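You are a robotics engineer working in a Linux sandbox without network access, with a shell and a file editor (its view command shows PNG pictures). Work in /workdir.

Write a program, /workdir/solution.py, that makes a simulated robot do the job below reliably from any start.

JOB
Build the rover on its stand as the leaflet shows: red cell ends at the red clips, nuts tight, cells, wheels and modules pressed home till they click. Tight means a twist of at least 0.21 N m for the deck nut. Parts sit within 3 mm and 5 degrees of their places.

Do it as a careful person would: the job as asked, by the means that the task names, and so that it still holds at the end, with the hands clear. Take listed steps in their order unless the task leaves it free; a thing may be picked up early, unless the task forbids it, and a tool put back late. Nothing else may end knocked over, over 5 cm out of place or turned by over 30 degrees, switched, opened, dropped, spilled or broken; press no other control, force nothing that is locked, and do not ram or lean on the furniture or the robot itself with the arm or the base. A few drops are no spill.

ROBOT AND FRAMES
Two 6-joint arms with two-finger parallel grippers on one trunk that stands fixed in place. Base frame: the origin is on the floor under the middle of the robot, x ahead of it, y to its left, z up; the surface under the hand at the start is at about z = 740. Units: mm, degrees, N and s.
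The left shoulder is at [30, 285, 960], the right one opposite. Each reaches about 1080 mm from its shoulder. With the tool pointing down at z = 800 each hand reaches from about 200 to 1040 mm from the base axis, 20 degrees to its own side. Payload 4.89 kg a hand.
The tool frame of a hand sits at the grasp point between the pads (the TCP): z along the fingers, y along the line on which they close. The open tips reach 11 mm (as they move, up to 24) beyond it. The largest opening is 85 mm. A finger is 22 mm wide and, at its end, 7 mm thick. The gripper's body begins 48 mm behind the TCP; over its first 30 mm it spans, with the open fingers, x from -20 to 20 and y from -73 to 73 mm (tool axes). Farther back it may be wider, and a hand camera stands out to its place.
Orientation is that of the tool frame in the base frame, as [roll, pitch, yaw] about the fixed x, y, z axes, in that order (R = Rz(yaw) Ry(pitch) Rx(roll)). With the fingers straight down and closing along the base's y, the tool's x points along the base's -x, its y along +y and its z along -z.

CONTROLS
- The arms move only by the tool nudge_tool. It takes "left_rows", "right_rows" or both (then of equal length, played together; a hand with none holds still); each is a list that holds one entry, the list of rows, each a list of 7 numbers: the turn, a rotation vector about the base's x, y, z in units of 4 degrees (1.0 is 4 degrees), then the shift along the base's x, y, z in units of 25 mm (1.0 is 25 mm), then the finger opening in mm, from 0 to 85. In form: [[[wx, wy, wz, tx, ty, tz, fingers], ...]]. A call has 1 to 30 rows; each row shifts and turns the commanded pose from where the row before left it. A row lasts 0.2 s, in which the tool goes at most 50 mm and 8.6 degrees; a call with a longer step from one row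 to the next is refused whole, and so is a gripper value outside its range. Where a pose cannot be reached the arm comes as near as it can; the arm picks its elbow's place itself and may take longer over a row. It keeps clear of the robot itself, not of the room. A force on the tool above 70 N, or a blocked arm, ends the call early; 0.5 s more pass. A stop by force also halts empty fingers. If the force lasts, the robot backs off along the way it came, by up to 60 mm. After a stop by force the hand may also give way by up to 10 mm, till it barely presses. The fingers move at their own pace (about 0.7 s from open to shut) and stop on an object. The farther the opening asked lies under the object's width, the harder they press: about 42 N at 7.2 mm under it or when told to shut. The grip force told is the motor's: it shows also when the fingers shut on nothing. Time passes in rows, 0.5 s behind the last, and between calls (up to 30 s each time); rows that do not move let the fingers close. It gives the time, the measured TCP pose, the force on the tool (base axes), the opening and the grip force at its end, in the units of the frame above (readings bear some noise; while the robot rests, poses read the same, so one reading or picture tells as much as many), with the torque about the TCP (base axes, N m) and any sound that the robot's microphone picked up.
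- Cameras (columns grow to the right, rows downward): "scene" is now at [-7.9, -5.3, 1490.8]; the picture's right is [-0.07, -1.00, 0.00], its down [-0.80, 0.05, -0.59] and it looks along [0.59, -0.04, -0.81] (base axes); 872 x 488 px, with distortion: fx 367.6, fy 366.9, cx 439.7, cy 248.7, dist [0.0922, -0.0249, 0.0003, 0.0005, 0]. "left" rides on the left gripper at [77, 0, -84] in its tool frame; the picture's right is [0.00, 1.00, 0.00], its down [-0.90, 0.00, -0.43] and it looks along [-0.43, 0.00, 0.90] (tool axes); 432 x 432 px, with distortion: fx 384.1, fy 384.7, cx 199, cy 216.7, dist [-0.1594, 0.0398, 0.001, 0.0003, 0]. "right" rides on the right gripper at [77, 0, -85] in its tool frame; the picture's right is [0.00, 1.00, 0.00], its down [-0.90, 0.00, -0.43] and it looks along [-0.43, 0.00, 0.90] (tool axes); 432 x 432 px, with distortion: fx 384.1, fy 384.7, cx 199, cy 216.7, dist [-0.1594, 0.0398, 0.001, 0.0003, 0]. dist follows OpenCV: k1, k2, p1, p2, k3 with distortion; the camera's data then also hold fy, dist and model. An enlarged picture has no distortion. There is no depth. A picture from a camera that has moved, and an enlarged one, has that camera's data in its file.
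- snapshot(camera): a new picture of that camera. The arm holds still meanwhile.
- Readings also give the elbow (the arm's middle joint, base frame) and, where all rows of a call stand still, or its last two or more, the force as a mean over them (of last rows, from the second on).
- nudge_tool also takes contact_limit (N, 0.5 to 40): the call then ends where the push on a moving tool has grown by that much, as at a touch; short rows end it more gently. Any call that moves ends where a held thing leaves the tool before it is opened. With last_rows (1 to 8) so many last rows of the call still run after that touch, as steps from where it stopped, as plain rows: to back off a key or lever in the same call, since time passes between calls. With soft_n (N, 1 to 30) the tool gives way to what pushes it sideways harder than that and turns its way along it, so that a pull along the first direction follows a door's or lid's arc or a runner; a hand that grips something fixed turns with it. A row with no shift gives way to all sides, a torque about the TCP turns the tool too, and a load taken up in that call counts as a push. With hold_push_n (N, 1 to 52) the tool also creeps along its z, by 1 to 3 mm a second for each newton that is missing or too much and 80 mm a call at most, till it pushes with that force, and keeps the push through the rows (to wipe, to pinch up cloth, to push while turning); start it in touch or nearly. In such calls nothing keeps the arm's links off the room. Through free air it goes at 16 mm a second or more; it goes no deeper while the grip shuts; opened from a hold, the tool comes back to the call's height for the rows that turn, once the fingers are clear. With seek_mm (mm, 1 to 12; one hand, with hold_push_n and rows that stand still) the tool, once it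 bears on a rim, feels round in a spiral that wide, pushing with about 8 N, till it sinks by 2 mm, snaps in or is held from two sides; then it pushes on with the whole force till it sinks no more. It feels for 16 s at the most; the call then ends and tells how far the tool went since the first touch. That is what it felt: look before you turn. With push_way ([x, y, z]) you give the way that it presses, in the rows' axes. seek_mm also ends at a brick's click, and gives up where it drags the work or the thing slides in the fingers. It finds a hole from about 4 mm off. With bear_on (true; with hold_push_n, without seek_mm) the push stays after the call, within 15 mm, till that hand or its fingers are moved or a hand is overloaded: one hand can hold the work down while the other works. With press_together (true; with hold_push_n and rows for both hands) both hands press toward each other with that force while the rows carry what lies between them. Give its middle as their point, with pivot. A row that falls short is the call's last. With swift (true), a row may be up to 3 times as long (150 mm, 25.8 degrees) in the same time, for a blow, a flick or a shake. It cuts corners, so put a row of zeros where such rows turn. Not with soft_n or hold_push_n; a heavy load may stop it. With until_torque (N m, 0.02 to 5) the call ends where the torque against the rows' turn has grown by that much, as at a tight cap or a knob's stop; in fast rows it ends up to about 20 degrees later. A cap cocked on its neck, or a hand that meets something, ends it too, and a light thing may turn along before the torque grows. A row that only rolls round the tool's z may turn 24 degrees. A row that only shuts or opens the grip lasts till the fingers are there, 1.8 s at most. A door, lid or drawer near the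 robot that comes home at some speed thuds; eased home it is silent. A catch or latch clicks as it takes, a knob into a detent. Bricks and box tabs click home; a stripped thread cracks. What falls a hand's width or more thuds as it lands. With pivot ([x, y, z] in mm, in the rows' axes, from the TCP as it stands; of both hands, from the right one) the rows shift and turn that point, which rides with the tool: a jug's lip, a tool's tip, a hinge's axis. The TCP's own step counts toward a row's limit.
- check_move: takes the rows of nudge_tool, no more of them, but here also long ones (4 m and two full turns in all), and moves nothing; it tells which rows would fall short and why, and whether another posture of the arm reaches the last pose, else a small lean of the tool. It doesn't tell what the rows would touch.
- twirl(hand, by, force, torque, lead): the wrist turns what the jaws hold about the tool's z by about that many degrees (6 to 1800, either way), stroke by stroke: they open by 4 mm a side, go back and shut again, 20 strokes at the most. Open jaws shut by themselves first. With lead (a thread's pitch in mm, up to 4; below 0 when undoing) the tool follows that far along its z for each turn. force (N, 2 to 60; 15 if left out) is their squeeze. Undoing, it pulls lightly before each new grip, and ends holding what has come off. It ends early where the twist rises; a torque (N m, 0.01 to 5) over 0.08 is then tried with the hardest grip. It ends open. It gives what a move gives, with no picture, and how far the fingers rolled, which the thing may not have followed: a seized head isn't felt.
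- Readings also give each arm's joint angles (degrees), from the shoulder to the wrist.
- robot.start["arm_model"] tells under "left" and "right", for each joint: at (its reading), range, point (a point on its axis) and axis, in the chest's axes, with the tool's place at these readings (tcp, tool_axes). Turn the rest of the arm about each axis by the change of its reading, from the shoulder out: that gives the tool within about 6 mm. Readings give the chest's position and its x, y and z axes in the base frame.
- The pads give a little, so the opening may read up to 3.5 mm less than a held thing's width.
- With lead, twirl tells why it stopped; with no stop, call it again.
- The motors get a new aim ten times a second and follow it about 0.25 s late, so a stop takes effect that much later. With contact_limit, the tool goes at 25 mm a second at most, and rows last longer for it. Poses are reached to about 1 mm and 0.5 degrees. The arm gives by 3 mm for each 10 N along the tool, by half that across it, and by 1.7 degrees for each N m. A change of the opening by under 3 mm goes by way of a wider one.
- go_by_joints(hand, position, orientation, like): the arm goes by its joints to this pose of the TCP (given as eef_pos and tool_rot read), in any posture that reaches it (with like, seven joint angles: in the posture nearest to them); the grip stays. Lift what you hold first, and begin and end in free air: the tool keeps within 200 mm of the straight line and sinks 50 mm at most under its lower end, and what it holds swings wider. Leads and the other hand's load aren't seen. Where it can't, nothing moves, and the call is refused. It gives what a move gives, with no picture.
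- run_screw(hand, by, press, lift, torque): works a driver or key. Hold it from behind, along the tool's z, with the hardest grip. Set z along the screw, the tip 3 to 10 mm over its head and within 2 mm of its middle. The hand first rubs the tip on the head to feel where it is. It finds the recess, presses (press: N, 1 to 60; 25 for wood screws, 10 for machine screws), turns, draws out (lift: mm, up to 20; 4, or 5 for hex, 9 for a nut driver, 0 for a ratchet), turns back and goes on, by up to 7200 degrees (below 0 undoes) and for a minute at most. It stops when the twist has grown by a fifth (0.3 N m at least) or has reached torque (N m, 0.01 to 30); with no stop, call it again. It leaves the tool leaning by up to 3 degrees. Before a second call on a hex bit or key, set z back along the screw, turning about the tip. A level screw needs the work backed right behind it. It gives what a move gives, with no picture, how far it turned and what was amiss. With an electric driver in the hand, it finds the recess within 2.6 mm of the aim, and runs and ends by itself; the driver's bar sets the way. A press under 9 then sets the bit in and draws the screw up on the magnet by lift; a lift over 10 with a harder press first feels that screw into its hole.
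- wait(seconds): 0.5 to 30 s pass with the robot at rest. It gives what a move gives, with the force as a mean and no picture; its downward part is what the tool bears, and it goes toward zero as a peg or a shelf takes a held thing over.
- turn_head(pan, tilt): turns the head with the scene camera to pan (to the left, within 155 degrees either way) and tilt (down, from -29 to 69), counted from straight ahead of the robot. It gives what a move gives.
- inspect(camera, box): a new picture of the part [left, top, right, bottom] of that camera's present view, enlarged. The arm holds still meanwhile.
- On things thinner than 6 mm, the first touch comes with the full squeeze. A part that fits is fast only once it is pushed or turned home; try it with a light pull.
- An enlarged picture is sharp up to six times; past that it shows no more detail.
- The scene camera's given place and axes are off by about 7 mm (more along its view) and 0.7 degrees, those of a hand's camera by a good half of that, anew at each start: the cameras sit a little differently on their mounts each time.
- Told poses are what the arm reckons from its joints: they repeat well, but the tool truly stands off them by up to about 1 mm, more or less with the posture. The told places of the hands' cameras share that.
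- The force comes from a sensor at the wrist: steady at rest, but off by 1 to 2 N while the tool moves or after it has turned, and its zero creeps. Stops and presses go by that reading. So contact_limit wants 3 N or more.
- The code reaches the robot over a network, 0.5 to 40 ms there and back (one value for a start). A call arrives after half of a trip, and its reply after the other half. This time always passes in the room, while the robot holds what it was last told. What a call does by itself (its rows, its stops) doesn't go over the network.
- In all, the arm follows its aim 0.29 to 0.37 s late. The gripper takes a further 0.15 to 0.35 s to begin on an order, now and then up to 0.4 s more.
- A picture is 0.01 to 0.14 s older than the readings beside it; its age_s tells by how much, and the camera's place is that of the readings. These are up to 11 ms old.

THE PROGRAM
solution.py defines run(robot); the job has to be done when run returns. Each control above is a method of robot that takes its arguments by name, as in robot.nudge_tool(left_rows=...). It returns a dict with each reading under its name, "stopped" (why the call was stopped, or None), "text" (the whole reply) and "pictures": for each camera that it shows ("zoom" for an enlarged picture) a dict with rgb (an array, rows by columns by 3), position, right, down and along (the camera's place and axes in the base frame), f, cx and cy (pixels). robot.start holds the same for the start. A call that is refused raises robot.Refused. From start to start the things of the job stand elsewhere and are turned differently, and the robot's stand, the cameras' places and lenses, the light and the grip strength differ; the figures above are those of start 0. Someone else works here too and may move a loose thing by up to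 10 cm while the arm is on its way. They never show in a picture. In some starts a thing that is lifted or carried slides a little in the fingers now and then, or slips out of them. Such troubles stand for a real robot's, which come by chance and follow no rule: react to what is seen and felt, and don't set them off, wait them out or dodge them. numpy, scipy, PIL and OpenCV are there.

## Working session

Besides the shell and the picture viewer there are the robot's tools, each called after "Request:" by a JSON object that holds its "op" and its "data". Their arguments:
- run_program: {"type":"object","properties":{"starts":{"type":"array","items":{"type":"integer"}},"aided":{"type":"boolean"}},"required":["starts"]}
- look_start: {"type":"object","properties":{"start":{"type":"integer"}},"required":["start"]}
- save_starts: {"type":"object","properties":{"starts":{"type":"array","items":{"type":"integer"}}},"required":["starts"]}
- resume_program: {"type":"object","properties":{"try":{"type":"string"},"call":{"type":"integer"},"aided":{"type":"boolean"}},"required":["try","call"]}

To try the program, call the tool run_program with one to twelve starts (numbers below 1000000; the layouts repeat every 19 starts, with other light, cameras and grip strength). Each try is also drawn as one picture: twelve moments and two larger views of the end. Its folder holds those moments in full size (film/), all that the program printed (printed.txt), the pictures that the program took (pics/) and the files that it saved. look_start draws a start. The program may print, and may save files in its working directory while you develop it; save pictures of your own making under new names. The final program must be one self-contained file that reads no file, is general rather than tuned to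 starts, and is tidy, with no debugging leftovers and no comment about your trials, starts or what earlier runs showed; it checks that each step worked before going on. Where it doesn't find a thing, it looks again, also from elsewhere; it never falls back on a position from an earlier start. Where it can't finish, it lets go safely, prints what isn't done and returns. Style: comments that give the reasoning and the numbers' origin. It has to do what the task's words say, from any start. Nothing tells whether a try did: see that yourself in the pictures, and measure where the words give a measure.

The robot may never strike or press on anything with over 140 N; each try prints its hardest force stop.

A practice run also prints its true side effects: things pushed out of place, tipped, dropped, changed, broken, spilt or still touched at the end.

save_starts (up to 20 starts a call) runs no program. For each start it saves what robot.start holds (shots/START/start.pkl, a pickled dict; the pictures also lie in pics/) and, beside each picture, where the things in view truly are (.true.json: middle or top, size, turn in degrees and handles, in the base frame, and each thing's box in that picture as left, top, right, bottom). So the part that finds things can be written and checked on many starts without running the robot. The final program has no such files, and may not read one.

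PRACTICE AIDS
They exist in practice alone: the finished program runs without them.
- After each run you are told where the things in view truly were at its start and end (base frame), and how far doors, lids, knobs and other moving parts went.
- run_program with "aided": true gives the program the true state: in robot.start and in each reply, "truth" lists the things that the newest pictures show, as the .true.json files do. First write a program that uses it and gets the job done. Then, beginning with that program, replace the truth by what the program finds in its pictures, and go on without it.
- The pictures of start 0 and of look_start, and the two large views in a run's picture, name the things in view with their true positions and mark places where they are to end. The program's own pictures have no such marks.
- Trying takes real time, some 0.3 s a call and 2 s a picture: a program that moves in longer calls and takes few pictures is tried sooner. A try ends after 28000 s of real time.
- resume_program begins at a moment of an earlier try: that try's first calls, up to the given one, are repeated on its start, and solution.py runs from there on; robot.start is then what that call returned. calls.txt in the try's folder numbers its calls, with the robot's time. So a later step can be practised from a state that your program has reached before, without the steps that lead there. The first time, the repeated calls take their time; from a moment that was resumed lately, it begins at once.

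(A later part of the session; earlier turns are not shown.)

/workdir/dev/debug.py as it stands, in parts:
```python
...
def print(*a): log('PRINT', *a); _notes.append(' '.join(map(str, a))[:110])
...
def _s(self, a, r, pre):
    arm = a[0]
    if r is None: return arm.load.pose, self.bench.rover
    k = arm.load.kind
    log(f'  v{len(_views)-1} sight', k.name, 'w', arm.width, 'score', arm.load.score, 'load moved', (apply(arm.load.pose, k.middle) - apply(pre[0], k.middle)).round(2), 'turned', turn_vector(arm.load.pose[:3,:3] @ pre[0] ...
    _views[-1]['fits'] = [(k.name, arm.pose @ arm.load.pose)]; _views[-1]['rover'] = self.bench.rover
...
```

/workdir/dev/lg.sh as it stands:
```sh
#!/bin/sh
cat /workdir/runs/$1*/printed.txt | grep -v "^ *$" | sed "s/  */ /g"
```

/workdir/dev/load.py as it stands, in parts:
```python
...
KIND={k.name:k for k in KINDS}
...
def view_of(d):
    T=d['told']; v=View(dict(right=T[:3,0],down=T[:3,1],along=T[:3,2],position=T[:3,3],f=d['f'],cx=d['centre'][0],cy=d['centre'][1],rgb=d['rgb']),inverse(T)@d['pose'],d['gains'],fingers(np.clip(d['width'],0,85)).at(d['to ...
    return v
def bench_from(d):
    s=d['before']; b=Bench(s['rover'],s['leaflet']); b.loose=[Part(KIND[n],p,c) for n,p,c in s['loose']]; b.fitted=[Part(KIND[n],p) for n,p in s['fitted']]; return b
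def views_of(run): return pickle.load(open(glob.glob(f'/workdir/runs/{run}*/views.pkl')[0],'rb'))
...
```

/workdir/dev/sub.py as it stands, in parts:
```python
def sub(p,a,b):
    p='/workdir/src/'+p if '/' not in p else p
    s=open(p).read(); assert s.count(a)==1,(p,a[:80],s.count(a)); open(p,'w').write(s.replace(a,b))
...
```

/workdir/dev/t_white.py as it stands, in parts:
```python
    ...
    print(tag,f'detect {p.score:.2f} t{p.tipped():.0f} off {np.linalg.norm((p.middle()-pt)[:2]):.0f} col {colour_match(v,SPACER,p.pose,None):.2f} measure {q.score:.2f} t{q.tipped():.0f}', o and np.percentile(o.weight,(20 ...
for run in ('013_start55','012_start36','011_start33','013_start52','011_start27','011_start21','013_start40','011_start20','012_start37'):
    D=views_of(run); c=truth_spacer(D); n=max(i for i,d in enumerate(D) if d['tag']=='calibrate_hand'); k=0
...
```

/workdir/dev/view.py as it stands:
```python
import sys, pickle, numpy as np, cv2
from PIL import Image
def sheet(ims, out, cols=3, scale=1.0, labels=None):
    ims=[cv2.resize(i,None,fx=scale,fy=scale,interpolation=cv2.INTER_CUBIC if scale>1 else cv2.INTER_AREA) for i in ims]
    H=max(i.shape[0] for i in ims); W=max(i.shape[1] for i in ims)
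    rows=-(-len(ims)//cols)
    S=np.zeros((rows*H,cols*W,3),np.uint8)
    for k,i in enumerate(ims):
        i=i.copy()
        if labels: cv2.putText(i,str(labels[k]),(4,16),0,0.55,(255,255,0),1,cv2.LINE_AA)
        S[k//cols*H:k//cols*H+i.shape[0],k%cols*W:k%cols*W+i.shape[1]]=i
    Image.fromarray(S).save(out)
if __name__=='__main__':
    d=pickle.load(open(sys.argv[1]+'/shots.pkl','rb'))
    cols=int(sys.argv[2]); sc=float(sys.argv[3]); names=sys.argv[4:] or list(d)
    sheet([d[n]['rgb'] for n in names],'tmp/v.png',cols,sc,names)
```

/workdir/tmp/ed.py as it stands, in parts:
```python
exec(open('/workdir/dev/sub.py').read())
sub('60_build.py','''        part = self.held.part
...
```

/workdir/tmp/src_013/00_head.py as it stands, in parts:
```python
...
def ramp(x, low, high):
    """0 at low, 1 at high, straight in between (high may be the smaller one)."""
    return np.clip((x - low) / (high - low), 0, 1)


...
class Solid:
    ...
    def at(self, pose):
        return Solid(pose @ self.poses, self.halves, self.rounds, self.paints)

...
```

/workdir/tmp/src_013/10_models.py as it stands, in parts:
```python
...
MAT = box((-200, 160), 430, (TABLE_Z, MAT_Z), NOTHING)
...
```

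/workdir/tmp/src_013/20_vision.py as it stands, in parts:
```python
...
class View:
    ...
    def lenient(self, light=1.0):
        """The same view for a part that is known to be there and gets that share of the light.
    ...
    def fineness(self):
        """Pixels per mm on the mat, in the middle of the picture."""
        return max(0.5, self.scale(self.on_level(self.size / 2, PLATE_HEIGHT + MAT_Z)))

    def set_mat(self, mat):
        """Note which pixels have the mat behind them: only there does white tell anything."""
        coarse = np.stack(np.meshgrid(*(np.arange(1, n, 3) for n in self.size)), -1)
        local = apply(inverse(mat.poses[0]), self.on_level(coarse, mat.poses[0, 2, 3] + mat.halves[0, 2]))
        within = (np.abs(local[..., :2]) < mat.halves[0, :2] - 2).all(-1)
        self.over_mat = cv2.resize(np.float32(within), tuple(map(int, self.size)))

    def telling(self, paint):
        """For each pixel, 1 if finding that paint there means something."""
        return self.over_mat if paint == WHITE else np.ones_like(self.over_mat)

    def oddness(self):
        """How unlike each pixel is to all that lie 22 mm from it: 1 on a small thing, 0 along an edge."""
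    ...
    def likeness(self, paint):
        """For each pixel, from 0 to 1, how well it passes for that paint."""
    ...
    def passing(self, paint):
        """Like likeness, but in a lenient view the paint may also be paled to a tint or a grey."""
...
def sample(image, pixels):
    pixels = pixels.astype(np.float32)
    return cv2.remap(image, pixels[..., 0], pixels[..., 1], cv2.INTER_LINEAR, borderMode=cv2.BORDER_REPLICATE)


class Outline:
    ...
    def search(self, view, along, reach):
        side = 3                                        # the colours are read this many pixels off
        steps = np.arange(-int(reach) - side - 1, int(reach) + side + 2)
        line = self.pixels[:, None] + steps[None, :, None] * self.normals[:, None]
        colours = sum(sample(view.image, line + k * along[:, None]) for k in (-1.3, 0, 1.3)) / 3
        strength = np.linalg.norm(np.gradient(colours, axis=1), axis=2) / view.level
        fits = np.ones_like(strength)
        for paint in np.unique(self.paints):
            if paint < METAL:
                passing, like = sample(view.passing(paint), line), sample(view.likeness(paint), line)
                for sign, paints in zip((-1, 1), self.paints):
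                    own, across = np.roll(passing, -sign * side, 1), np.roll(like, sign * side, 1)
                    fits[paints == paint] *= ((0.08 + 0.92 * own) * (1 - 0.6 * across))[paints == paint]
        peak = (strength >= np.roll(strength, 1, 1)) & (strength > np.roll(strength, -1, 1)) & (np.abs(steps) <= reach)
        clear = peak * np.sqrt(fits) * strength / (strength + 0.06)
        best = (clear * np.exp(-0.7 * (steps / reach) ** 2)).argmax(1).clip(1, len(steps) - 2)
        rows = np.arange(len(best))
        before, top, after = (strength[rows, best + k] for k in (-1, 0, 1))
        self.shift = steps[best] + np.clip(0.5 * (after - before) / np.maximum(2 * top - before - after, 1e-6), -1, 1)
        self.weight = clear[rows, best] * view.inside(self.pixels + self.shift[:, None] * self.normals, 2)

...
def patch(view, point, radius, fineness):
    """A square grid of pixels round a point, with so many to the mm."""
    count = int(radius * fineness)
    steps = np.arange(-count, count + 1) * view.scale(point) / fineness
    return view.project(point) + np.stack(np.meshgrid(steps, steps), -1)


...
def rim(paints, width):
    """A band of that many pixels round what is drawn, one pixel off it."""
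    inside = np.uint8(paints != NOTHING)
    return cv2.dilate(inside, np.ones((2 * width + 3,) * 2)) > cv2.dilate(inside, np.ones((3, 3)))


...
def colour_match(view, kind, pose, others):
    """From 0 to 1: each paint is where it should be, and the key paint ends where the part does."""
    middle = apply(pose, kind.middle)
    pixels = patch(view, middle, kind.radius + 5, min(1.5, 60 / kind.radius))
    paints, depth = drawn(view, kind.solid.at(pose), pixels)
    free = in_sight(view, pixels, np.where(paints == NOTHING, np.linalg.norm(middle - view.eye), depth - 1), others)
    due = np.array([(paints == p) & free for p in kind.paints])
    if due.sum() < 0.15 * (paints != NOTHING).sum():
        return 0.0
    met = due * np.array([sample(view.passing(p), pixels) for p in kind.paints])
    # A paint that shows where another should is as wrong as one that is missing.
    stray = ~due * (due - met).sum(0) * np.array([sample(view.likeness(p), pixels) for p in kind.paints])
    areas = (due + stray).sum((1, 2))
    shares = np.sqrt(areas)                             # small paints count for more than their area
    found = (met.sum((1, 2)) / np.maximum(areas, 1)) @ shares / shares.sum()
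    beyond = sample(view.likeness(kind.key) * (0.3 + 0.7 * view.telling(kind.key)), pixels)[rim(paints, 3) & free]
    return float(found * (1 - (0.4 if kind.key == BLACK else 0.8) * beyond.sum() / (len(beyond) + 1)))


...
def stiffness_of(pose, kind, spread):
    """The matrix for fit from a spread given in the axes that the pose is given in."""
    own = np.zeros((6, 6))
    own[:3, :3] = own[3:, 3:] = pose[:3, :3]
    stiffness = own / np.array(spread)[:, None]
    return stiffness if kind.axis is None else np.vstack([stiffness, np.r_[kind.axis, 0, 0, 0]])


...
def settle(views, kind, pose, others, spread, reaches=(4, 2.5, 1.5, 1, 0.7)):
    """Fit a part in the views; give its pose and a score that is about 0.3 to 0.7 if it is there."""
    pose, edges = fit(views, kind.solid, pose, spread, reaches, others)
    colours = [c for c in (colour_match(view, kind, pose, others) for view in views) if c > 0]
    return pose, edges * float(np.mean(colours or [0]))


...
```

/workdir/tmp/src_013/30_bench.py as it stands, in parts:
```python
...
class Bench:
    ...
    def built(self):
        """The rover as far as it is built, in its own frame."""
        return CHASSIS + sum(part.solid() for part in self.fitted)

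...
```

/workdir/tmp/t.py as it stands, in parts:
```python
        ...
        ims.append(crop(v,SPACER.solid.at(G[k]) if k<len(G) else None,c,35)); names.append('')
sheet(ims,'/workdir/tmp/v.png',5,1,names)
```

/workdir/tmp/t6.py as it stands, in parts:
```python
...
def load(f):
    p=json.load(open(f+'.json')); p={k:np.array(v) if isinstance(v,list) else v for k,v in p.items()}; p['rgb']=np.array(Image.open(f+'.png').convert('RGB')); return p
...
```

```bash
cd /workdir && for r in 013_start47 013_start52 013_start55; do echo "#### $r"; dev/lg.sh $r | grep  "PRINT\|sight\|insert\|seek\|inspect\|rise" | sed 's/stopped in row 8 (.* hand): //; s/the [a-z]* tool went since the first touch//; s/load moved/mv/' | cut -c1-150 | awk '/insert .* True/ && !/spacer|wheel/ {next} {print}' | head -90; done
```

```text
#### 013_start47
[46 88s c21] touch rise -0.42
[115 213s c41] v14 sight spacer w 15.6 score 0.29 mv [ 0.01 -0.11 0.01] turned [-0. -0.4 0. ] rover [-0.1 -0.19 -0.15]
[129 228s c47] insert spacer True off [ 0.21 -0.25 -1.21]
[132 232s c50] v15 inspect spacer True 0.27 [-0.3 -2. -0. -0. 0.3 0.3]
[158 258s c62] v17 sight spacer w 15.6 score 0.46 mv [0.36 0.47 0.02] turned [-0. -0.2 0. ] rover [ 0.23 -0.22 0.94]
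[175 290s c68] nudge hold=8 seek=4 off [-2.3 -0.1 -6.07] F [ 0.1 -1. 1.4] w 14.8 it sank and bears again, or is held from two sides :: : [-2.6, 0.5, -
[176 295s c69] insert spacer True off [-2. -0.1 -5.97]
[179 302s c72] v18 inspect spacer True 0.29 [-0. -2.2 -0. -0.1 0.2 1. ]
[209 366s c87] v21 sight cell w 17.6 score 0.58 mv [-1.22 -0.72 0.04] turned [ 0. 0.4 -0.4] rover [-0.15 0.94 -0.06]
[277 497s c127] v25 sight cell w 17.6 score 0.66 mv [0.08 0.28 0.08] turned [-0. 0.1 0.1] rover [-0.19 0.15 0.12]
[293 560s c135] nudge hold=9 seek=4 off [-1.83 1.06 4.91] F [ 1.1 -0.8 0.1] w 17.6 it sank and bears again, or is held from two sides :: : [-1.9, 0.6,
[298 577s c138] insert cell False off [-1.13 0.96 4.61]
[300 588s c141] v26 sight cell w 17.6 score 0.61 mv [-0.35 -0.11 -1.07] turned [ 0. -9.3 0.3] rover [ 0.67 -0.26 0.7 ]
[384 770s c187] v32 sight line sensor w 56.2 score 0.53 mv [0.01 0.4 0.1 ] turned [ 0. -0.1 0.1] rover [-0.23 -0.01 -0.45]
[425 857s c209] v34 sight motor w 19.9 score 0.59 mv [ 0.1 -0.73 0.33] turned [-0. 1.8 -0.2] rover [-0.39 0.6 -0.23]
[443 927s c215] nudge hold=8 seek=4 off [1.21 3.1 5.44] F [-1. 0.2 1.8] w 19.9 it sank and bears again, or is held from two sides :: : [0.6, 3.1, -3.9
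[444 931s c216] insert motor False off [1.11 2.9 5.44]
[448 944s c221] v35 sight motor w 19.9 score 0.59 mv [0.19 0.23 0.07] turned [-0. 0.3 0.1] rover [ 0.32 -0.3 0.37]
[465 982s c231] touch rise -0.36
[486 1030s c243] v37 sight motor w 19.9 score 0.56 mv [-0.23 -0.15 0.02] turned [ 0. -0.2 -0.5] rover [-0.36 -0.01 0.05]
[502 1103s c249] nudge hold=8 seek=4 off [ 0.35 -0.32 1.7 ] F [-1.3 0.1 1.2] w 19.9 it sank and bears again, or is held from two sides :: : [0.2, 0.0,
[511 1130s c255] touch rise -0.24
[534 1183s c266] v39 sight motor w 19.9 score 0.53 mv [ 0.31 -0.26 0.13] turned [-0. -0.5 0.2] rover [-0.05 0.15 -1.15]
[550 1215s c276] touch rise 0.24
[567 1250s c285] v41 sight motor w 19.9 score 0.54 mv [-0.09 -0.41 0.29] turned [ 0. 1.6 -0.1] rover [ 0.28 -0.04 -0. ]
[581 1297s c291] nudge hold=8 seek=4 off [-1.88 1.61 0.78] F [-0.6 -0.8 1.9] w 19.9 it sank and bears again, or is held from two sides :: : [-1.6, 1.0
[590 1315s c297] touch rise -0.25
[614 1394s c310] v43 sight deck w 53.8 score 0.56 mv [ 0.34 0.34 -0.22] turned [-0.1 0.2 0. ] rover [-0.09 -1.12 0.98]
[628 1450s c318] v44 inspect deck True 0.71 [-0.1 -0.2 0.3 0.3 0.1 0.1]
[643 1508s c327] v46 sight nut w 26.1 score 0.44 mv [0.72 0.22 0.01] turned [-0. 0.7 -0. ] rover [ 0.05 0.03 -0.04]
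[824 2243s c342] v47 inspect nut True 0.52 [ 0.6 -0.9 0. 0. -0. -0.1]
[840 2269s c353] v49 sight nut w 28.1 score 0.52 mv [-0.1 0.21 0. ] turned [ 0.2 -0.2 -0. ] rover [0.06 0.16 0.23]
[1021 2725s c368] v50 inspect nut True 0.6 [ 0.6 -0.4 0. -0. 0.1 -0.2]
[1050 2781s c383] v53 sight wheel w 55.8 score 0.54 mv [ 0.66 -0.12 0. ] turned [0. 0.2 0. ] rover [ 0.18 -0.31 1.5 ]
[1063 2816s c390] insert wheel True off [ 0.22 -2.6 0.1 ]
[1091 2870s c406] v55 sight wheel w 56.2 score 0.52 mv [ 0.64 -0.37 0.22] turned [ 0. -1.9 0. ] rover [-0.9 -0.21 -0.41]
[1103 2902s c413] insert wheel True off [-0.8 -1.94 0.3 ]
[1131 2939s c428] v57 sight wheel w 56.2 score 0.47 mv [ 0.31 -0.28 0.25] turned [-0.2 0.5 -0.4] rover [ 0.61 0.15 -1.6 ]
[1147 2997s c436] nudge hold=9 seek=4 off [0.42 1.27 1.11] F [ 1.2 -2.6 0.2] w 56.2 it sank and bears again, or is held from two sides :: : [0.6, 1.0,
[1151 3015s c439] insert wheel True off [0.82 1.27 1.11]
[1180 3071s c455] v59 sight wheel w 56.2 score 0.57 mv [-0.22 0.1 1.69] turned [-0. 0.2 -0. ] rover [0.77 0.25 1. ]
[1196 3127s c463] nudge hold=9 seek=4 off [-1.49 2.67 0.26] F [-1.1 -1.7 -1.1] w 56.2 it sank and bears again, or is held from two sides :: : [-1.2, 1
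[1201 3147s c466] insert wheel True off [-1.79 2.77 0.16]
[1228 3191s c481] v61 sight controller w 44.1 score 0.38 mv [-0.18 0.76 -0.08] turned [ 0. 0.3 -0.3] rover [-1.35 -0.18 0.24]
[1266 3251s c503] v63 sight beacon w 16.0 score 0.26 mv [0.41 0.18 0.01] turned [ 0. -0.4 0. ] rover [-0.13 0.03 -0.87]
[1305 3351s c525] v65 sight sonar w 46.0 score 0.43 mv [ 0.79 0.41 -0.04] turned [ 0.1 -0.1 -0.1] rover [0.17 0.54 0.78]
[1321 3404s c534] PRINT The rover is built.
#### 013_start52
[47 87s c21] touch rise -0.99
[129 226s c47] v15 sight spacer w 15.5 score 0.27 mv [ 0.08 -0.64 0.01] turned [-0. -0.1 -0. ] rover [-0.02 0.02 0.01]
[143 240s c53] insert spacer True off [ 0.18 -0.44 -2.07]
[146 245s c56] v16 inspect spacer True 0.31 [ 0.3 -1.8 -0. -0.1 -0.2 0.1]
[208 336s c87] v20 sight spacer w 15.2 score 0.18 mv [-0.34 -0.64 0.01] turned [-0.1 1.6 -0.2] rover [-0.07 -0.21 0.9 ]
[225 389s c94] nudge hold=8 seek=4 off [-0.81 0.37 -2.15] F [-0.1 -0.2 0.5] w 14.9 it sank and bears again, or is held from two sides :: : [-1.0, 0.5,
[226 394s c95] insert spacer True off [-0.81 0.17 -2.05]
[230 406s c98] v21 inspect spacer True 0.14 [ 0.7 0.7 -0. -0. -0.2 -0.5]
[250 443s c111] v23 sight cell w 17.5 score 0.6 mv [ 0.61 -0.39 0.07] turned [-0. -0.6 -0.3] rover [ 0.06 0.43 -0.01]
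[286 521s c132] v25 sight cell w 17.5 score 0.68 mv [-0.02 0.08 0.11] turned [-0. 0.4 0.1] rover [-0.18 0.11 -0.43]
[298 570s c140] nudge hold=9 seek=4 off [-0.22 0.75 2.24] F [ 0.5 -0.4 0.5] w 17.5 it sank and bears again, or is held from two sides :: : [-0.2, 0.0,
[334 636s c159] v27 sight line sensor w 56.1 score 0.54 mv [-0.66 -0.46 -0.08] turned [ 0.1 -0.6 -0.3] rover [0.18 1.11 0.83]
[374 722s c181] v29 sight motor w 20.1 score 0.56 mv [ 0.22 -0.2 0.17] turned [ 0.1 0.9 -0.2] rover [ 0.03 -1.49 -1.13]
[389 760s c191] touch rise -0.0
[410 803s c201] v31 sight motor w 20.1 score 0.55 mv [-0.61 0.26 0.01] turned [ 0. 0.2 -0.2] rover [-0.37 0.26 -0.16]
[425 839s c211] touch rise -0.07
[453 904s c224] v33 sight motor w 20.1 score 0.53 mv [-0.4 -0.46 0.11] turned [-0.1 -0.1 0.2] rover [-0.06 0.2 2.54]
[473 985s c230] nudge hold=8 seek=4 off [ 1.07 -2.1 5.03] F [-1.1 0.8 0.7] w 20.1 it sank and bears again, or is held from two sides :: : [0.5, -2.5, 
[474 990s c231] insert motor False off [ 1.07 -2.2 5.03]
[479 1004s c236] v34 sight motor w 20.1 score 0.53 mv [-0.14 -0.32 0.1 ] turned [-0.1 -0. 0.4] rover [ 0.24 0.06 -0.67]
[493 1065s c242] nudge hold=8 seek=4 off [-0.22 0.13 0.83] F [-0.3 0. 1.1] w 20.1 it sank and bears again, or is held from two sides :: : [-0.8, 0.3, 
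[501 1094s c248] touch rise 0.44
[521 1147s c260] v36 sight motor w 20.1 score 0.53 mv [ 0. -0.02 0.19] turned [-0. 1. 0.] rover [-0.03 -0.59 0.09]
[532 1184s c266] nudge hold=8 seek=4 off [-0.76 -1.98 0.46] F [0.5 0.6 1.9] w 20.1 it sank and bears again, or is held from two sides :: : [-0.5, -2.3
[540 1202s c272] touch rise 0.27
[562 1244s c284] v38 sight deck w 54.1 score 0.61 mv [ 0.59 -0.45 -0.56] turned [-0.1 1.2 -0.1] rover [ 0.04 -0.43 -0.62]
[576 1275s c292] v39 inspect deck True 0.67 [ 0.1 -0.3 -0.2 0.3 -0.2 1.9]
[592 1305s c303] v41 sight nut w 27.7 score 0.39 mv [-0.25 -0.47 -0. ] turned [ 0.1 -0.3 0. ] rover [ 0. 0.09 -0.54]
[606 1374s c309] nudge hold=8 seek=4 off [0.96 1.93 6.43] F [-0.6 -0.6 1.7] w 26.1 it sank and bears again, or is held from two sides :: : [0.5, 1.5, 
[778 2080s c320] v42 inspect nut True 0.53 [ 0.4 -1.4 0. -0.1 0.2 0.9]
[794 2132s c331] v44 sight nut w 28.1 score 0.5 mv [ 0.14 -0.28 0. ] turned [-0. -0.4 -0. ] rover [ 0.21 -0.3 0.13]
[972 2545s c346] v45 inspect nut True 0.52 [ 0.3 -1.8 0. -0.1 -0.4 0.4]
[1002 2596s c359] v48 sight wheel w 56.1 score 0.58 mv [-1.69 0.05 1.48] turned [0.1 1.6 0.1] rover [ 0.37 -1.31 -1.26]
[1018 2642s c366] insert wheel True off [ 0.29 -1.36 -0. ]
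[1046 2690s c382] v50 sight wheel w 56.1 score 0.56 mv [-1.21 0.26 1.8 ] turned [0.2 0.4 0.2] rover [-0.02 0.52 0.62]
[1061 2724s c389] insert wheel True off [-0.49 -2.93 -0.1 ]
[1090 2776s c404] v52 sight wheel w 56.1 score 0.56 mv [ 1.12 -0.28 0.02] turned [-0. -0.6 -0. ] rover [1.17 0.66 0.21]
[1102 2810s c411] insert wheel True off [-0.06 0.82 0.55]
[1126 2846s c425] v54 sight wheel w 56.1 score 0.56 mv [ 0.76 -0.16 -0.17] turned [-0. 0.4 -0. ] rover [ 0.08 0.54 -0.05]
[1138 2885s c432] insert wheel True off [-1.03 1.88 -0.4 ]
[1165 2929s c447] v56 sight controller w 43.9 score 0.38 mv [-0.48 -0.96 0.02] turned [-0.4 -0.1 0.1] rover [-0.6 -0.77 0.02]
[1201 3005s c466] v58 sight beacon w 15.8 score 0.31 mv [ 0.06 -0.39 0.01] turned [-0.1 -0.2 0. ] rover [-0.12 0.37 0.44]
[1239 3096s c488] v60 sight sonar w 45.9 score 0.47 mv [ 1.2 -1.03 0.29] turned [ 0.1 -1. -0.5] rover [-0.5 -0.83 -0.89]
[1255 3138s c497] PRINT The rover is built.
#### 013_start55
[46 88s c21] touch rise -0.97
[129 237s c47] v16 sight spacer w 14.8 score 0.34 mv [-0.28 -0.42 -0.01] turned [0. 0.5 0. ] rover [ 0. 1.84 -0.3 ]
[149 265s c53] nudge hold=8 seek=4 off [-0.63 1.1 -5.37] F [ 1.3 -0.9 1.5] w 14.8 it sank and bears again, or is held from two sides :: : [-1.1, 0.3, 
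[150 268s c54] insert spacer True off [-0.53 1.1 -5.07]
[153 274s c57] v17 inspect spacer True 0.26 [ 0.3 -3.9 0. -0.2 -0.2 1.2]
[170 302s c64] PRINT spacer: the spacer is not in the fingers
[202 376s c71] PRINT spacer: the spacer cannot be grasped as it lies
[217 403s c77] PRINT spacer: the spacer is not where it was
[245 459s c90] PRINT spacer: the spacer is not where it was
[265 497s c99] PRINT spacer: the spacer is not where it was
[301 562s c116] PRINT spacer: the spacer is not in the fingers
[319 598s c123] PRINT spacer: the spacer is not where it was
[359 680s c139] PRINT spacer: the spacer is not where it was
[359 680s c139] PRINT Giving up: no spacer could be fitted. Not done: spacer, cell, cell, line sensor, motor, motor, motor, motor, deck, nut, nut, whe
```

```bash
cd /workdir && export OMP_NUM_THREADS=1 && time python3 dev/t_white.py; cat dev/t_measure.py; cat dev/rebench.py; cat dev/t_truth.py; cat dev/sub.py
```

```text
REAL 55 v1 scene detect 0.17 t90 off 8 col 0.57 measure 0.00 t90 [0.13 0.66 0.81]
REAL 36 v1 scene detect 0.18 t90 off 7 col 0.57 measure 0.00 t90 [0.12 0.56 0.83]
REAL 33 v1 scene detect 0.37 t90 off 1 col 0.82 measure 0.38 t87 [0.48 0.55 0.76]
REAL 52 v1 scene detect 0.14 t90 off 6 col 0.62 measure 0.00 t90 [0.14 0.55 0.79]
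REAL 52 v13 peer detect 0.33 t90 off 1 col 0.78 measure 0.32 t90 [0.49 0.54 0.57]
REAL 52 v17 take detect 0.07 t2 off 14 col 0.56 measure 0.00 t2 [0.16 0.26 0.3 ]
REAL 27 v1 scene detect 0.52 t0 off 2 col 0.82 measure 0.52 t0 [0.5  0.88 0.94]
REAL 27 v2 scene detect 0.48 t0 off 3 col 0.80 measure 0.48 t0 [0.5  0.83 0.94]
REAL 21 v1 scene detect 0.36 t0 off 3 col 0.75 measure 0.36 t0 [0.42 0.55 0.93]
REAL 40 v1 scene detect 0.39 t0 off 3 col 0.75 measure 0.39 t0 [0.45 0.56 0.94]
REAL 40 v14 peer detect 0.37 t0 off 1 col 0.76 measure 0.37 t0 [0.44 0.56 0.73]
REAL 40 v18 take detect 0.38 t0 off 1 col 0.76 measure 0.38 t0 [0.5  0.56 0.74]
REAL 20 v1 scene detect 0.42 t0 off 1 col 0.79 measure 0.42 t0 [0.41 0.71 0.92]
REAL 20 v2 scene detect 0.43 t0 off 1 col 0.80 measure 0.43 t0 [0.44 0.71 0.91]
REAL 37 v1 scene detect 0.38 t0 off 4 col 0.75 measure 0.38 t0 [0.42 0.56 0.94]
PHANTOM v13 detect 0.21 t76 off 10 col 0.79 measure 0.27 t76 [0.11 0.17 0.78]
PHANTOM v14 detect 0.25 t75 off 10 col 0.79 measure 0.29 t74 [0.11 0.15 0.82]
PHANTOM v18 detect 0.12 t0 off 13 col 0.67 measure 0.00 t0 [0.16 0.25 0.73]
PHANTOM v19 detect 0.24 t78 off 12 col 0.80 measure 0.29 t78 [0.1  0.17 0.79]
PHANTOM v22 detect 0.25 t83 off 1 col 0.79 measure 0.25 t83 [0.1  0.16 0.8 ]
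PHANTOM v26 detect 0.25 t82 off 1 col 0.79 measure 0.24 t83 [0.11 0.18 0.79]
PHANTOM v34 detect 0.27 t74 off 14 col 0.80 measure 0.25 t74 [0.1  0.19 0.8 ]
PHANTOM v36 detect 0.06 t0 off 5 col 0.65 measure 0.25 t23 [0.12 0.15 0.23]
# dev/t_measure.py RUN...: re-run measure on all 'take' views; score strict/lenient, error vs truth, and score of a ghost 25 mm aside
exec(open('/workdir/dev/load.py').read())
from t_truth import true_of
for run in sys.argv[1:]:
  D=views_of(run)
  for i,d in enumerate(D):
    if d['tag']!='take': continue
    n,p=d['fits'][0]; k=KIND[n]; out=[]
    for mode in (0,1):
        v=view_of(d); b=bench_from(d)
        if not mode: v.lenient=lambda light=1: v
        part=min(b.parts(k),key=lambda q:np.linalg.norm(q.pose[:3,3]-p[:3,3]))
        ok=b.measure(v,part); c=part.middle(); t=true_of(d,n,c)
        out.append(f"{ok and round(part.score,2)} {(c-t['centre']).round(1) if t and ok else ''} tip {part.tipped():.1f}")
    print(run[4:],i,n,*out,sep=' | ',flush=True)
# recompute benches/N.pkl from recorded survey views
exec(open('/workdir/dev/load.py').read())
for run in sys.argv[1:]:
    D=views_of(run); s=int(run.split('start')[1]); n=max(i for i,d in enumerate(D) if d['tag']=='calibrate_hand')
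    b=bench_from(D[n+1]); b.loose=[]
    b.search([view_of(d) for d in D[1:3]]); b.search([view_of(d) for d in D[:n+1] if d['tag']=='calibrate_hand'][1::2])
    out=[f"{p.kind.name[:4]}{tuple(apply(inverse(b.rover),p.middle()).round().astype(int))}t{p.tipped():.0f}s{p.score:.2f}".replace(' ','') for p in b.loose if p.kind is LINE or p.tipped()>10 or p.score<.3]
    print(s%19,[k.name for k in KINDS if b.missing(k)],*out)
    pickle.dump(dict(before=dict(rover=b.rover, leaflet=b.leaflet, loose=[(p.kind.name, p.pose, p.score) for p in b.loose], fitted=[])),open(f'/workdir/benches/{s%19}.pkl','wb'))
exec(open('/workdir/dev/load.py').read())
NAME={'spacer':'deck spacer','cell':'battery cell','motor':'gear motor','deck':'top deck','nut':'deck nut','wheel':'rover wheel','controller':'controller board','sonar':'sonar sensor','line sensor':'line sensor','beacon':'beacon'}
def true_of(d,n,c):
    T=[t for t in d['truth'] or [] if NAME[n] in t['name']]
    t=min(T,key=lambda t:np.linalg.norm(np.array(t['centre'])-c),default=None)
    return t if t and np.linalg.norm(np.array(t['centre'])-c)<20 else None
if __name__=='__main__':
  D=views_of(sys.argv[1])
  for i,d in enumerate(D):
    if d['tag'] in('sight','take') and d.get('fits'):
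        n,p=d['fits'][0]; k=KIND[n]; c=apply(p,k.middle); t=true_of(d,n,c)
        if not t: print(i,d['tag'],n,'no truth'); continue
        s=f"{i} {d['tag']} {d['side'][0]} {n} fit-true {c-t['centre']}"
        if d['tag']=='sight': s+=f" prior-true {apply(d['tool']@d['load'][1],k.middle)-t['centre']} rover {d['rover'][:3,3]} {turn_vector(d['rover'][:3,:3])}"
        print(s, t['size'] if d['tag']=='take' else '')
def sub(p,a,b):
    p='/workdir/src/'+p if '/' not in p else p
    s=open(p).read(); assert s.count(a)==1,(p,a[:80],s.count(a)); open(p,'w').write(s.replace(a,b))
def between(p,start,end,new):
    p='/workdir/src/'+p if '/' not in p else p
    s=open(p).read(); assert s.count(start)==1,(start,s.count(start)); i=s.index(start); j=s.index(end,i+len(start)); open(p,'w').write(s[:i]+new+s[j:])
real	0m10.955s
user	0m10.541s
sys	0m0.348s
```

```bash
cd /workdir && export OMP_NUM_THREADS=1 && cat > tmp/e1.py <<'EOF'
exec(open('/workdir/dev/sub.py').read())
f='20_vision.py'
sub(f,'''        """Note which pixels have the mat behind them: only there does white tell anything."""''',
      '''        """Note which pixels have the mat behind them, and not the table, which is nearly white."""''')
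sub(f,'''        """For each pixel, 1 if finding that paint there means something."""
        return self.over_mat if paint == WHITE else np.ones_like(self.over_mat)
''','''        """For each pixel, 1 if finding that paint there means something: on the table, white has to stand out."""
        if paint != WHITE or self.over_mat.min() == 1:
            return np.ones_like(self.over_mat)
        return np.maximum(self.over_mat, self.oddness())
''')
sub(f,'''                passing, like = sample(view.passing(paint), line), sample(view.likeness(paint), line)
''','''                passing = sample(view.passing(paint), line)
                like = sample(view.likeness(paint), line) * (0.3 + 0.7 * sample(view.telling(paint), line))
''')
sub(f,'''    met = due * np.array([sample(view.passing(p), pixels) for p in kind.paints])
''','''    telling = 0.3 + 0.7 * sample(view.telling(kind.key), pixels)
    met = due * telling * np.array([sample(view.passing(p), pixels) for p in kind.paints])
''')
sub(f,'''    beyond = sample(view.likeness(kind.key) * (0.3 + 0.7 * view.telling(kind.key)), pixels)[rim(paints, 3) & free]
''','''    beyond = (sample(view.likeness(kind.key), pixels) * telling)[rim(paints, 3) & free]
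''')
EOF
python3 tmp/e1.py && time python3 dev/t_white.py
```

```text
REAL 55 v1 scene detect 0.21 t90 off 3 col 0.37 measure 0.20 t90 [0.61 0.77 0.86]
REAL 36 v1 scene detect 0.19 t90 off 0 col 0.34 measure 0.00 t90 [0.72 0.79 0.87]
REAL 33 v1 scene detect 0.24 t90 off 1 col 0.42 measure 0.23 t90 [0.67 0.78 0.82]
REAL 52 v1 scene detect 0.24 t90 off 2 col 0.42 measure 0.24 t90 [0.67 0.77 0.83]
REAL 52 v13 peer detect 0.23 t90 off 1 col 0.39 measure 0.22 t90 [0.68 0.76 0.8 ]
REAL 52 v17 take detect 0.25 t90 off 1 col 0.43 measure 0.24 t90 [0.64 0.75 0.81]
REAL 27 v1 scene detect 0.25 t0 off 2 col 0.36 measure 0.25 t0 [0.71 0.88 0.94]
REAL 27 v2 scene detect 0.22 t0 off 3 col 0.33 measure 0.22 t0 [0.67 0.85 0.94]
REAL 21 v1 scene detect 0.20 t0 off 3 col 0.36 measure 0.20 t0 [0.6  0.79 0.93]
REAL 40 v1 scene detect 0.22 t0 off 3 col 0.36 measure 0.22 t0 [0.64 0.8  0.94]
REAL 40 v14 peer detect 0.24 t0 off 1 col 0.39 measure 0.24 t0 [0.63 0.79 0.82]
REAL 40 v18 take detect 0.27 t1 off 1 col 0.41 measure 0.27 t1 [0.71 0.79 0.87]
REAL 20 v1 scene detect 0.22 t0 off 1 col 0.37 measure 0.22 t0 [0.57 0.83 0.92]
REAL 20 v2 scene detect 0.24 t0 off 1 col 0.38 measure 0.24 t0 [0.63 0.84 0.91]
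REAL 37 v1 scene detect 0.22 t0 off 4 col 0.36 measure 0.22 t0 [0.59 0.79 0.94]
PHANTOM v13 detect 0.03 t0 off 10 col 0.16 measure 0.00 t0 [0.12 0.29 0.54]
PHANTOM v14 detect 0.08 t75 off 10 col 0.20 measure 0.00 t75 [0.21 0.56 0.82]
PHANTOM v18 detect 0.05 t90 off 16 col 0.26 measure 0.00 t90 [0.11 0.26 0.46]
PHANTOM v19 detect 0.08 t78 off 11 col 0.21 measure 0.00 t78 [0.18 0.5  0.79]
PHANTOM v22 detect 0.03 t0 off 12 col 0.16 measure 0.00 t0 [0.13 0.23 0.58]
PHANTOM v26 detect 0.04 t81 off 12 col 0.21 measure 0.00 t81 [0.15 0.22 0.78]
PHANTOM v34 detect 0.09 t74 off 5 col 0.23 measure 0.00 t74 [0.18 0.27 0.8 ]
PHANTOM v36 detect 0.02 t0 off 5 col 0.21 measure 0.00 t0 [0.14 0.2  0.3 ]
real	0m12.468s
user	0m12.206s
sys	0m0.269s
```

```bash
cd /workdir && export OMP_NUM_THREADS=1 && cat > tmp/t_odd.py <<'EOF'
exec(open('/workdir/dev/load.py').read())
def truth_spacer(D):
    for d in D:
        for t in d['truth'] or []:
            if 'spacer' in t['name'] and t['centre'][2]<752: return np.array(t['centre'],float)
def share(self,lo,hi,colour):
    value = cv2.GaussianBlur(self.image if colour else self.hsv[..., 2:], (0, 0), 0.7*self.fineness()).reshape(*self.size[::-1],-1)/self.level
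    reach=int(22*self.fineness()); padded=np.pad(value,((reach,reach),(reach,reach),(0,0)),'edge'); tot=0
    for angle in np.radians(np.arange(0,360,15)):
        row, column = (reach + round(reach * part) for part in (np.sin(angle), np.cos(angle)))
        tot=tot+ramp(np.abs(padded[row:, column:][:self.size[1], :self.size[0]] - value).max(2),hi,lo)/24
    return np.float32(ramp(tot,0.35,0.15))
rows=[]
for run,i in (('013_start55',1),('013_start52',1),('013_start52',17),('011_start27',1),('013_start40',18),('011_start21',1)):
    D=views_of(run); c=truth_spacer(D); v=view_of(D[i]); v.set_mat(MAT.at(bench_from(D[max(i,14)]).rover)); px=patch(v,c,45,1.9)
    g=lambda m: np.uint8(np.repeat(sample(np.float32(m),px)[...,None],3,2)*255)
    rows.append(np.vstack([sample(v.raw,px),g(v.likeness(WHITE)),g(v.oddness()),g(share(v,.02,.06,0)*v.likeness(WHITE)),g(share(v,.02,.06,1)*v.likeness(WHITE))]))
cv2.imwrite('tmp/v.png',np.hstack(rows)[...,::-1])
EOF
python3 tmp/t_odd.py
```

```text
(no output)
```

View /workdir/tmp/v.png

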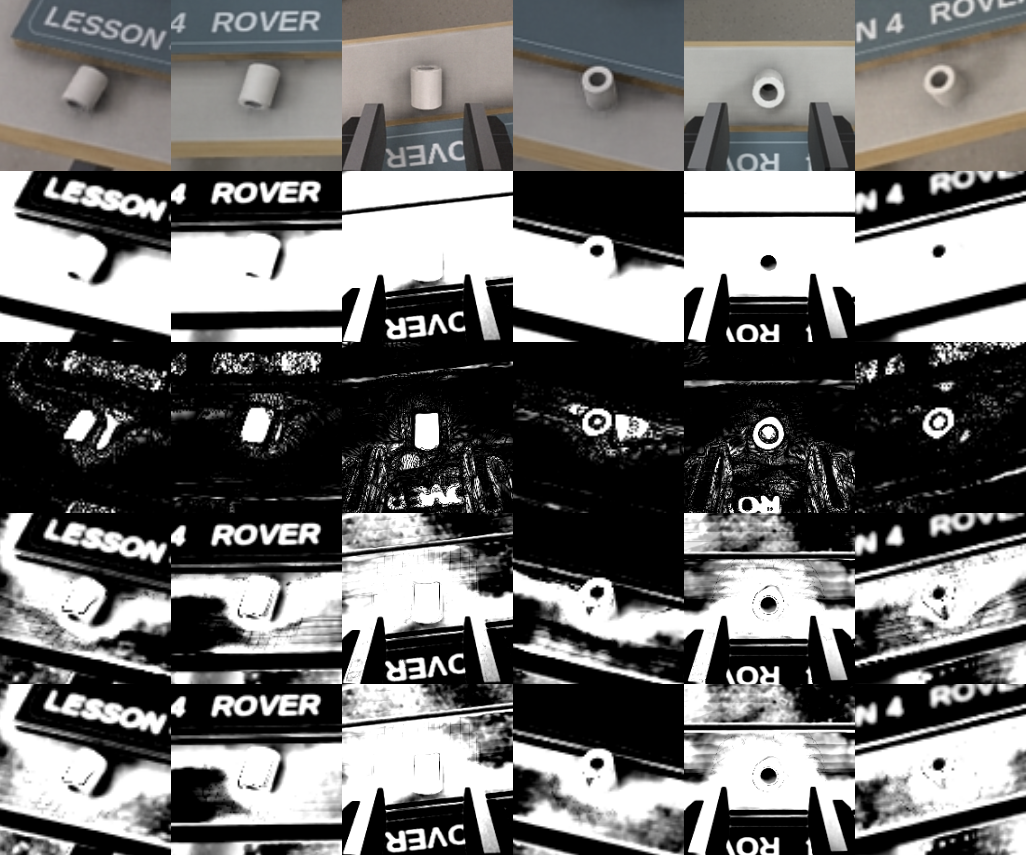

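```bash
cd /workdir && export OMP_NUM_THREADS=1 && cat > tmp/e1.py <<'EOF'
exec(open('/workdir/dev/sub.py').read())
f='20_vision.py'
sub(f,'''    telling = 0.3 + 0.7 * sample(view.telling(kind.key), pixels)
    met = due * telling * np.array([sample(view.passing(p), pixels) for p in kind.paints])
''','''    met = due * np.array([sample(view.passing(p), pixels) for p in kind.paints])
''')
sub(f,'''    beyond = (sample(view.likeness(kind.key), pixels) * telling)[rim(paints, 3) & free]
''','''    telling = sample(view.telling(kind.key), pixels)
    found *= ramp(telling[due.any(0)].mean(), -0.1, 0.3)    # only its lit third or so stands out from the table
    beyond = (sample(view.likeness(kind.key), pixels) * (0.3 + 0.7 * telling))[rim(paints, 3) & free]
''')
EOF
python3 tmp/e1.py && time python3 dev/t_white.py
```

```text
REAL 55 v1 scene detect 0.42 t90 off 3 col 0.75 measure 0.42 t90 [0.61 0.77 0.86]
REAL 36 v1 scene detect 0.41 t90 off 0 col 0.73 measure 0.40 t90 [0.72 0.79 0.87]
REAL 33 v1 scene detect 0.45 t90 off 1 col 0.79 measure 0.45 t90 [0.67 0.78 0.82]
REAL 52 v1 scene detect 0.45 t90 off 2 col 0.79 measure 0.45 t90 [0.67 0.77 0.83]
REAL 52 v13 peer detect 0.42 t90 off 1 col 0.72 measure 0.41 t90 [0.68 0.76 0.8 ]
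REAL 52 v17 take detect 0.44 t90 off 1 col 0.74 measure 0.42 t90 [0.64 0.75 0.81]
REAL 27 v1 scene detect 0.53 t0 off 2 col 0.78 measure 0.53 t0 [0.71 0.88 0.94]
REAL 27 v2 scene detect 0.48 t2 off 2 col 0.74 measure 0.48 t0 [0.65 0.85 0.94]
REAL 21 v1 scene detect 0.41 t0 off 3 col 0.73 measure 0.41 t0 [0.6  0.79 0.93]
REAL 40 v1 scene detect 0.45 t0 off 3 col 0.73 measure 0.45 t0 [0.64 0.8  0.94]
REAL 40 v14 peer detect 0.45 t0 off 1 col 0.74 measure 0.45 t0 [0.63 0.79 0.82]
REAL 40 v18 take detect 0.44 t1 off 1 col 0.69 measure 0.45 t1 [0.71 0.79 0.87]
REAL 20 v1 scene detect 0.45 t0 off 1 col 0.77 measure 0.45 t0 [0.57 0.83 0.92]
REAL 20 v2 scene detect 0.47 t0 off 1 col 0.77 measure 0.47 t0 [0.63 0.84 0.91]
REAL 37 v1 scene detect 0.42 t0 off 4 col 0.71 measure 0.42 t0 [0.59 0.79 0.94]
PHANTOM v13 detect 0.06 t90 off 13 col 0.32 measure 0.00 t90 [0.13 0.27 0.45]
PHANTOM v14 detect 0.08 t75 off 10 col 0.19 measure 0.00 t75 [0.21 0.56 0.82]
PHANTOM v18 detect 0.10 t90 off 16 col 0.52 measure 0.00 t90 [0.11 0.26 0.46]
PHANTOM v19 detect 0.08 t78 off 11 col 0.21 measure 0.00 t78 [0.18 0.5  0.79]
PHANTOM v22 detect 0.03 t0 off 13 col 0.20 measure 0.00 t0 [0.14 0.24 0.56]
PHANTOM v26 detect 0.04 t90 off 13 col 0.29 measure 0.00 t90 [0.12 0.21 0.44]
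PHANTOM v34 detect 0.11 t74 off 5 col 0.31 measure 0.00 t74 [0.18 0.27 0.8 ]
PHANTOM v36 detect 0.03 t0 off 5 col 0.25 measure 0.00 t0 [0.14 0.2  0.3 ]
real	0m17.365s
user	0m16.937s
sys	0m0.356s
```

```bash
cd /workdir && export OMP_NUM_THREADS=1 && ls runs | tr '\n' ' ' && cp -r benches tmp/benches_old && cat > tmp/t_sw.py <<'EOF'
exec(open('/workdir/dev/load.py').read())
for run in sys.argv[1:]:
  D=views_of(run); out=[]
  for i,d in enumerate(D):
    if d['tag'] in('sight','inspect') and d.get('fits') and d['fits'][0][0] in('spacer','nut'):
        n,p=d['fits'][0]; k=KIND[n]; v=view_of(d); b=bench_from(d); built=b.built().at(d['rover'])
        s=v.lenient(0.5 if d['tag']=='sight' else 1)
        if d['tag']=='sight': s.set_mat(MAT.at(b.rover))
        q,sc=settle([s],k,p,built,stiffness_of(p,k,(0.5,2,.7,1.5,.7,.2)),(1,.7,.5))
        out.append(f"{i}{d['tag'][:2]}{n[0]} {sc:.2f}")
  print(run,*out)
EOF
python3 tmp/t_sw.py 013_start40 013_start47 013_start52 013_start55 010_start5 010_start6 010_start12
```

```text
002_start1 003_start1 004_start1 005_start8 006_start8 007_start0 007_start10 007_start11 007_start12 007_start14 007_start17 007_start3 007_start9 008_start5 009_start12 009_start4 009_start5 009_start6 010_start12 010_start4 010_start5 010_start6 011_start19 011_start20 011_start21 011_start22 011_start26 011_start27 011_start28 011_start29 011_start30 011_start33 011_start35 011_start36 012_start32 012_start34 012_start36 012_start37 013_start40 013_start47 013_start52 013_start55 013_start40 16sis 0.29 17ins 0.29 19sis 0.35 44sin 0.45 45inn 0.52 47sin 0.54 48inn 0.50
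013_start47 14sis 0.31 15ins 0.27 17sis 0.46 18ins 0.29 46sin 0.44 47inn 0.52 49sin 0.52 50inn 0.60
013_start52 15sis 0.29 16ins 0.31 20sis 0.18 21ins 0.14 41sin 0.41 42inn 0.53 44sin 0.50 45inn 0.52
013_start55 16sis 0.34 17ins 0.26
010_start5 14sis 0.29 15ins 0.28 17sis 0.45 18ins 0.32 51sin 0.48 52inn 0.55 54sin 0.55 55inn 0.55
010_start6 14sis 0.35 15ins 0.29 17sis 0.39 18ins 0.32 41sin 0.44 42inn 0.55 44sin 0.54 45inn 0.60
010_start12 14sis 0.32 15ins 0.30 17sis 0.43 18ins 0.29 43sin 0.41 44inn 0.52 46sin 0.50 47inn 0.50
```

```bash
cd /workdir && export OMP_NUM_THREADS=1 && cat dev/show.py | head -20; cat dev/crops.py | head -20; (python3 dev/rebench.py 011_start19 011_start20 011_start21 011_start22 010_start4 010_start5 010_start6 011_start26 011_start27 011_start28 > tmp/rb1.txt 2>&1 &) ; python3 dev/rebench.py 011_start29 011_start30 010_start12 012_start32 011_start33 012_start34 011_start35 012_start36 012_start37; sleep 20; cat tmp/rb1.txt
```

```text
# dev/show.py RUN cols scale idx... [raw]: pictures with fitted outlines -> tmp/v.png
exec(open('/workdir/dev/load.py').read())
raw='raw' in sys.argv; a=[x for x in sys.argv if x!='raw']
D=views_of(a[1]); ims=[]; idx=[int(x) for x in a[4:]] or range(len(D))
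for i in idx:
    d=D[i]; v=view_of(d); S=sum(KIND[n].solid.at(p) for n,p in d.get('fits',[]))
    if 'rover' in d: S=S+bench_from(d).built().at(d['rover'])
    ims.append(overlay(v,S,k=2) if S!=0 and not raw else cv2.resize(v.raw,None,fx=2,fy=2,interpolation=cv2.INTER_CUBIC))
sheet(ims,'/workdir/tmp/v.png',int(a[2]),float(a[3])/2,[f"{i} {D[i]['tag']}" for i in idx])
# dev/crops.py KINDPREFIX runs... : best crops of that part in the views of survey runs
exec(open('/workdir/dev/load.py').read())
ims=[];names=[]
for run in sys.argv[2:]:
    D=views_of(run); b=bench_from(pickle.load(open(glob.glob(f'/workdir/runs/{run}*/bench.pkl')[0],'rb')))
    p=min([p for p in b.loose if p.kind.name.startswith(sys.argv[1])],key=lambda p:p.score); c=[]
    for i,d in enumerate(D):
        v=view_of(d)
        if shown(v,p.kind,p.pose,b.things(but=p))>0.9 and (i>2 or 1): c.append((v.scale(p.middle()),i,v))
    c.sort(key=lambda x:-x[0])
    for sc,i,v in (c[:2]+c[-1:]):
        px=patch(v,p.middle(),p.kind.radius+10,130/(p.kind.radius+10)); ims.append(sample(v.raw,px)); names.append(f'{run[9:]} v{i} t{p.tipped():.0f}')
sheet(ims,'/workdir/tmp/v.png',6,1,names)
10 [] line(22,-250,-25)t0s0.31
11 [] line(68,-113,-25)t0s0.50
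12 [] line(1,-301,-26)t0s0.45
13 [] line(-176,-163,-26)t2s0.42
14 [] line(-1,-84,-25)t0s0.43 spac(-220,289,-34)t90s0.45
15 [] line(-31,-157,-25)t0s0.45
16 [] line(-47,-76,-25)t0s0.44 whee(-219,235,-28)t14s0.60
17 [] line(-32,-139,-25)t0s0.50 sona(-237,63,-35)t90s0.63 spac(-219,377,-35)t90s0.41
18 [] line(117,-99,-25)t0s0.48
0 [] line(34,-202,-26)t0s0.43
1 [] line(181,-310,-35)t6s0.36
2 [] line(-109,-92,-26)t0s0.44 whee(-217,-225,-27)t14s0.47
3 [] line(0,-301,-25)t0s0.50
4 [] line(47,-162,-24)t0s0.41
5 [] line(-196,-111,-26)t3s0.48
6 [] line(34,-98,-25)t0s0.41
7 [] line(32,-213,-24)t0s0.46 whee(-217,-250,-27)t14s0.64
8 [] line(-170,-56,-26)t0s0.49 whee(-204,-242,-23)t20s0.58
9 [] line(176,-266,-31)t84s0.45 whee(-203,-238,-25)t21s0.52
```

```bash
cd /workdir && export OMP_NUM_THREADS=1 && (timeout 500 python3 dev/t_fake.py -v 17 2>&1 | cut -c1-170 | head -60); python3 dev/show.py 013_start52 3 1.0 19 20 21
```

```text
start 17
  spacer cost 7.2 left w16 o32 lean 2/0 yaw 0/0 slide [0. 0. 0.] at [146. -96. -22.] tip 2
  spacer RELAY cost 5.9 left w16 o32 lean 15/15 yaw -3/0 slide [0. 0. 0.] at [-219.  377.  -35.] tip 90
  spacer cost 20.8 left w16 o32 lean 30/60 yaw 0/0 slide [0. 0. 0.] at [ -0. 360. -23.] tip 90
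  cell cost 6.3 left w18 o28 lean 0/0 yaw 30/-90 slide [0. 0. 0.] at [ 80.  89. -22.] tip 0
  cell cost 6.0 left w18 o34 lean 0/0 yaw -53/90 slide [0. 0. 0.] at [ 70. 212. -23.] tip 0
  line sensor cost 5.0 right w56 o72 lean 0/0 yaw 29/180 slide [0. 0. 0.] at [ -32. -139.  -25.] tip 0
  motor cost 8.0 left w20 o36 lean 0/0 yaw 85/90 slide [0. 0. 0.] at [-80. 162. -22.] tip 0
  motor cost 6.4 left w20 o36 lean 0/0 yaw 85/90 slide [0. 0. 0.] at [-135.  162.  -22.] tip 0
  motor cost 8.4 right w20 o36 lean 0/0 yaw 89/90 slide [0. 0. 0.] at [ -80. -164.  -21.] tip 0
  motor cost 7.5 right w20 o36 lean 0/0 yaw -90/-90 slide [0. 0. 0.] at [-135. -164.  -21.] tip 0
  deck cost 4.4 right w54 o70 lean 1/0 yaw 90/0 slide [0. 0. 0.] at [ 102. -271.  -17.] tip 1
  nut cost 4.5 right w28 o44 lean 0/0 yaw 75/0 slide [0. 0. 0.] at [ 31. -85. -24.] tip 0
  nut cost 3.3 right w28 o44 lean 0/0 yaw 0/0 slide [0. 0. 0.] at [ -44. -223.  -23.] tip 0
  wheel cost 17.6 left w56 o72 lean 45/45 yaw -15/-90 slide [0. 0. 0.] at [-116.  275.  -25.] tip 0
  wheel cost 16.8 left w56 o72 lean 45/45 yaw -30/-90 slide [0. 0. 0.] at [-116.  365.  -25.] tip 0
  wheel cost 16.1 right w56 o72 lean 45/45 yaw 0/90 slide [0. 0. 0.] at [-115. -276.  -22.] tip 0
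  wheel cost 14.3 right w56 o72 lean 45/45 yaw 0/90 slide [0. 0. 0.] at [-116. -366.  -22.] tip 0
  controller cost 4.3 left w44 o60 lean 0/0 yaw 12/180 slide [0. 0. 0.] at [-38. 244. -22.] tip 0
  beacon cost 3.6 left w16 o32 lean 0/0 yaw 0/0 slide [0. 0. 0.] at [-227. -108.  -29.] tip 0
  sonar RELAY cost 17.4 right w46 o62 lean 45/45 yaw -4/-150 slide [0. 0. 0.] at [-237.   63.  -35.] tip 90
  sonar cost 4.0 left w46 o62 lean 0/0 yaw -150/0 slide [0. 0. 0.] at [-140.  140.  -14.] tip 0
The rover is built.
  sim 551s cpu 47s
```

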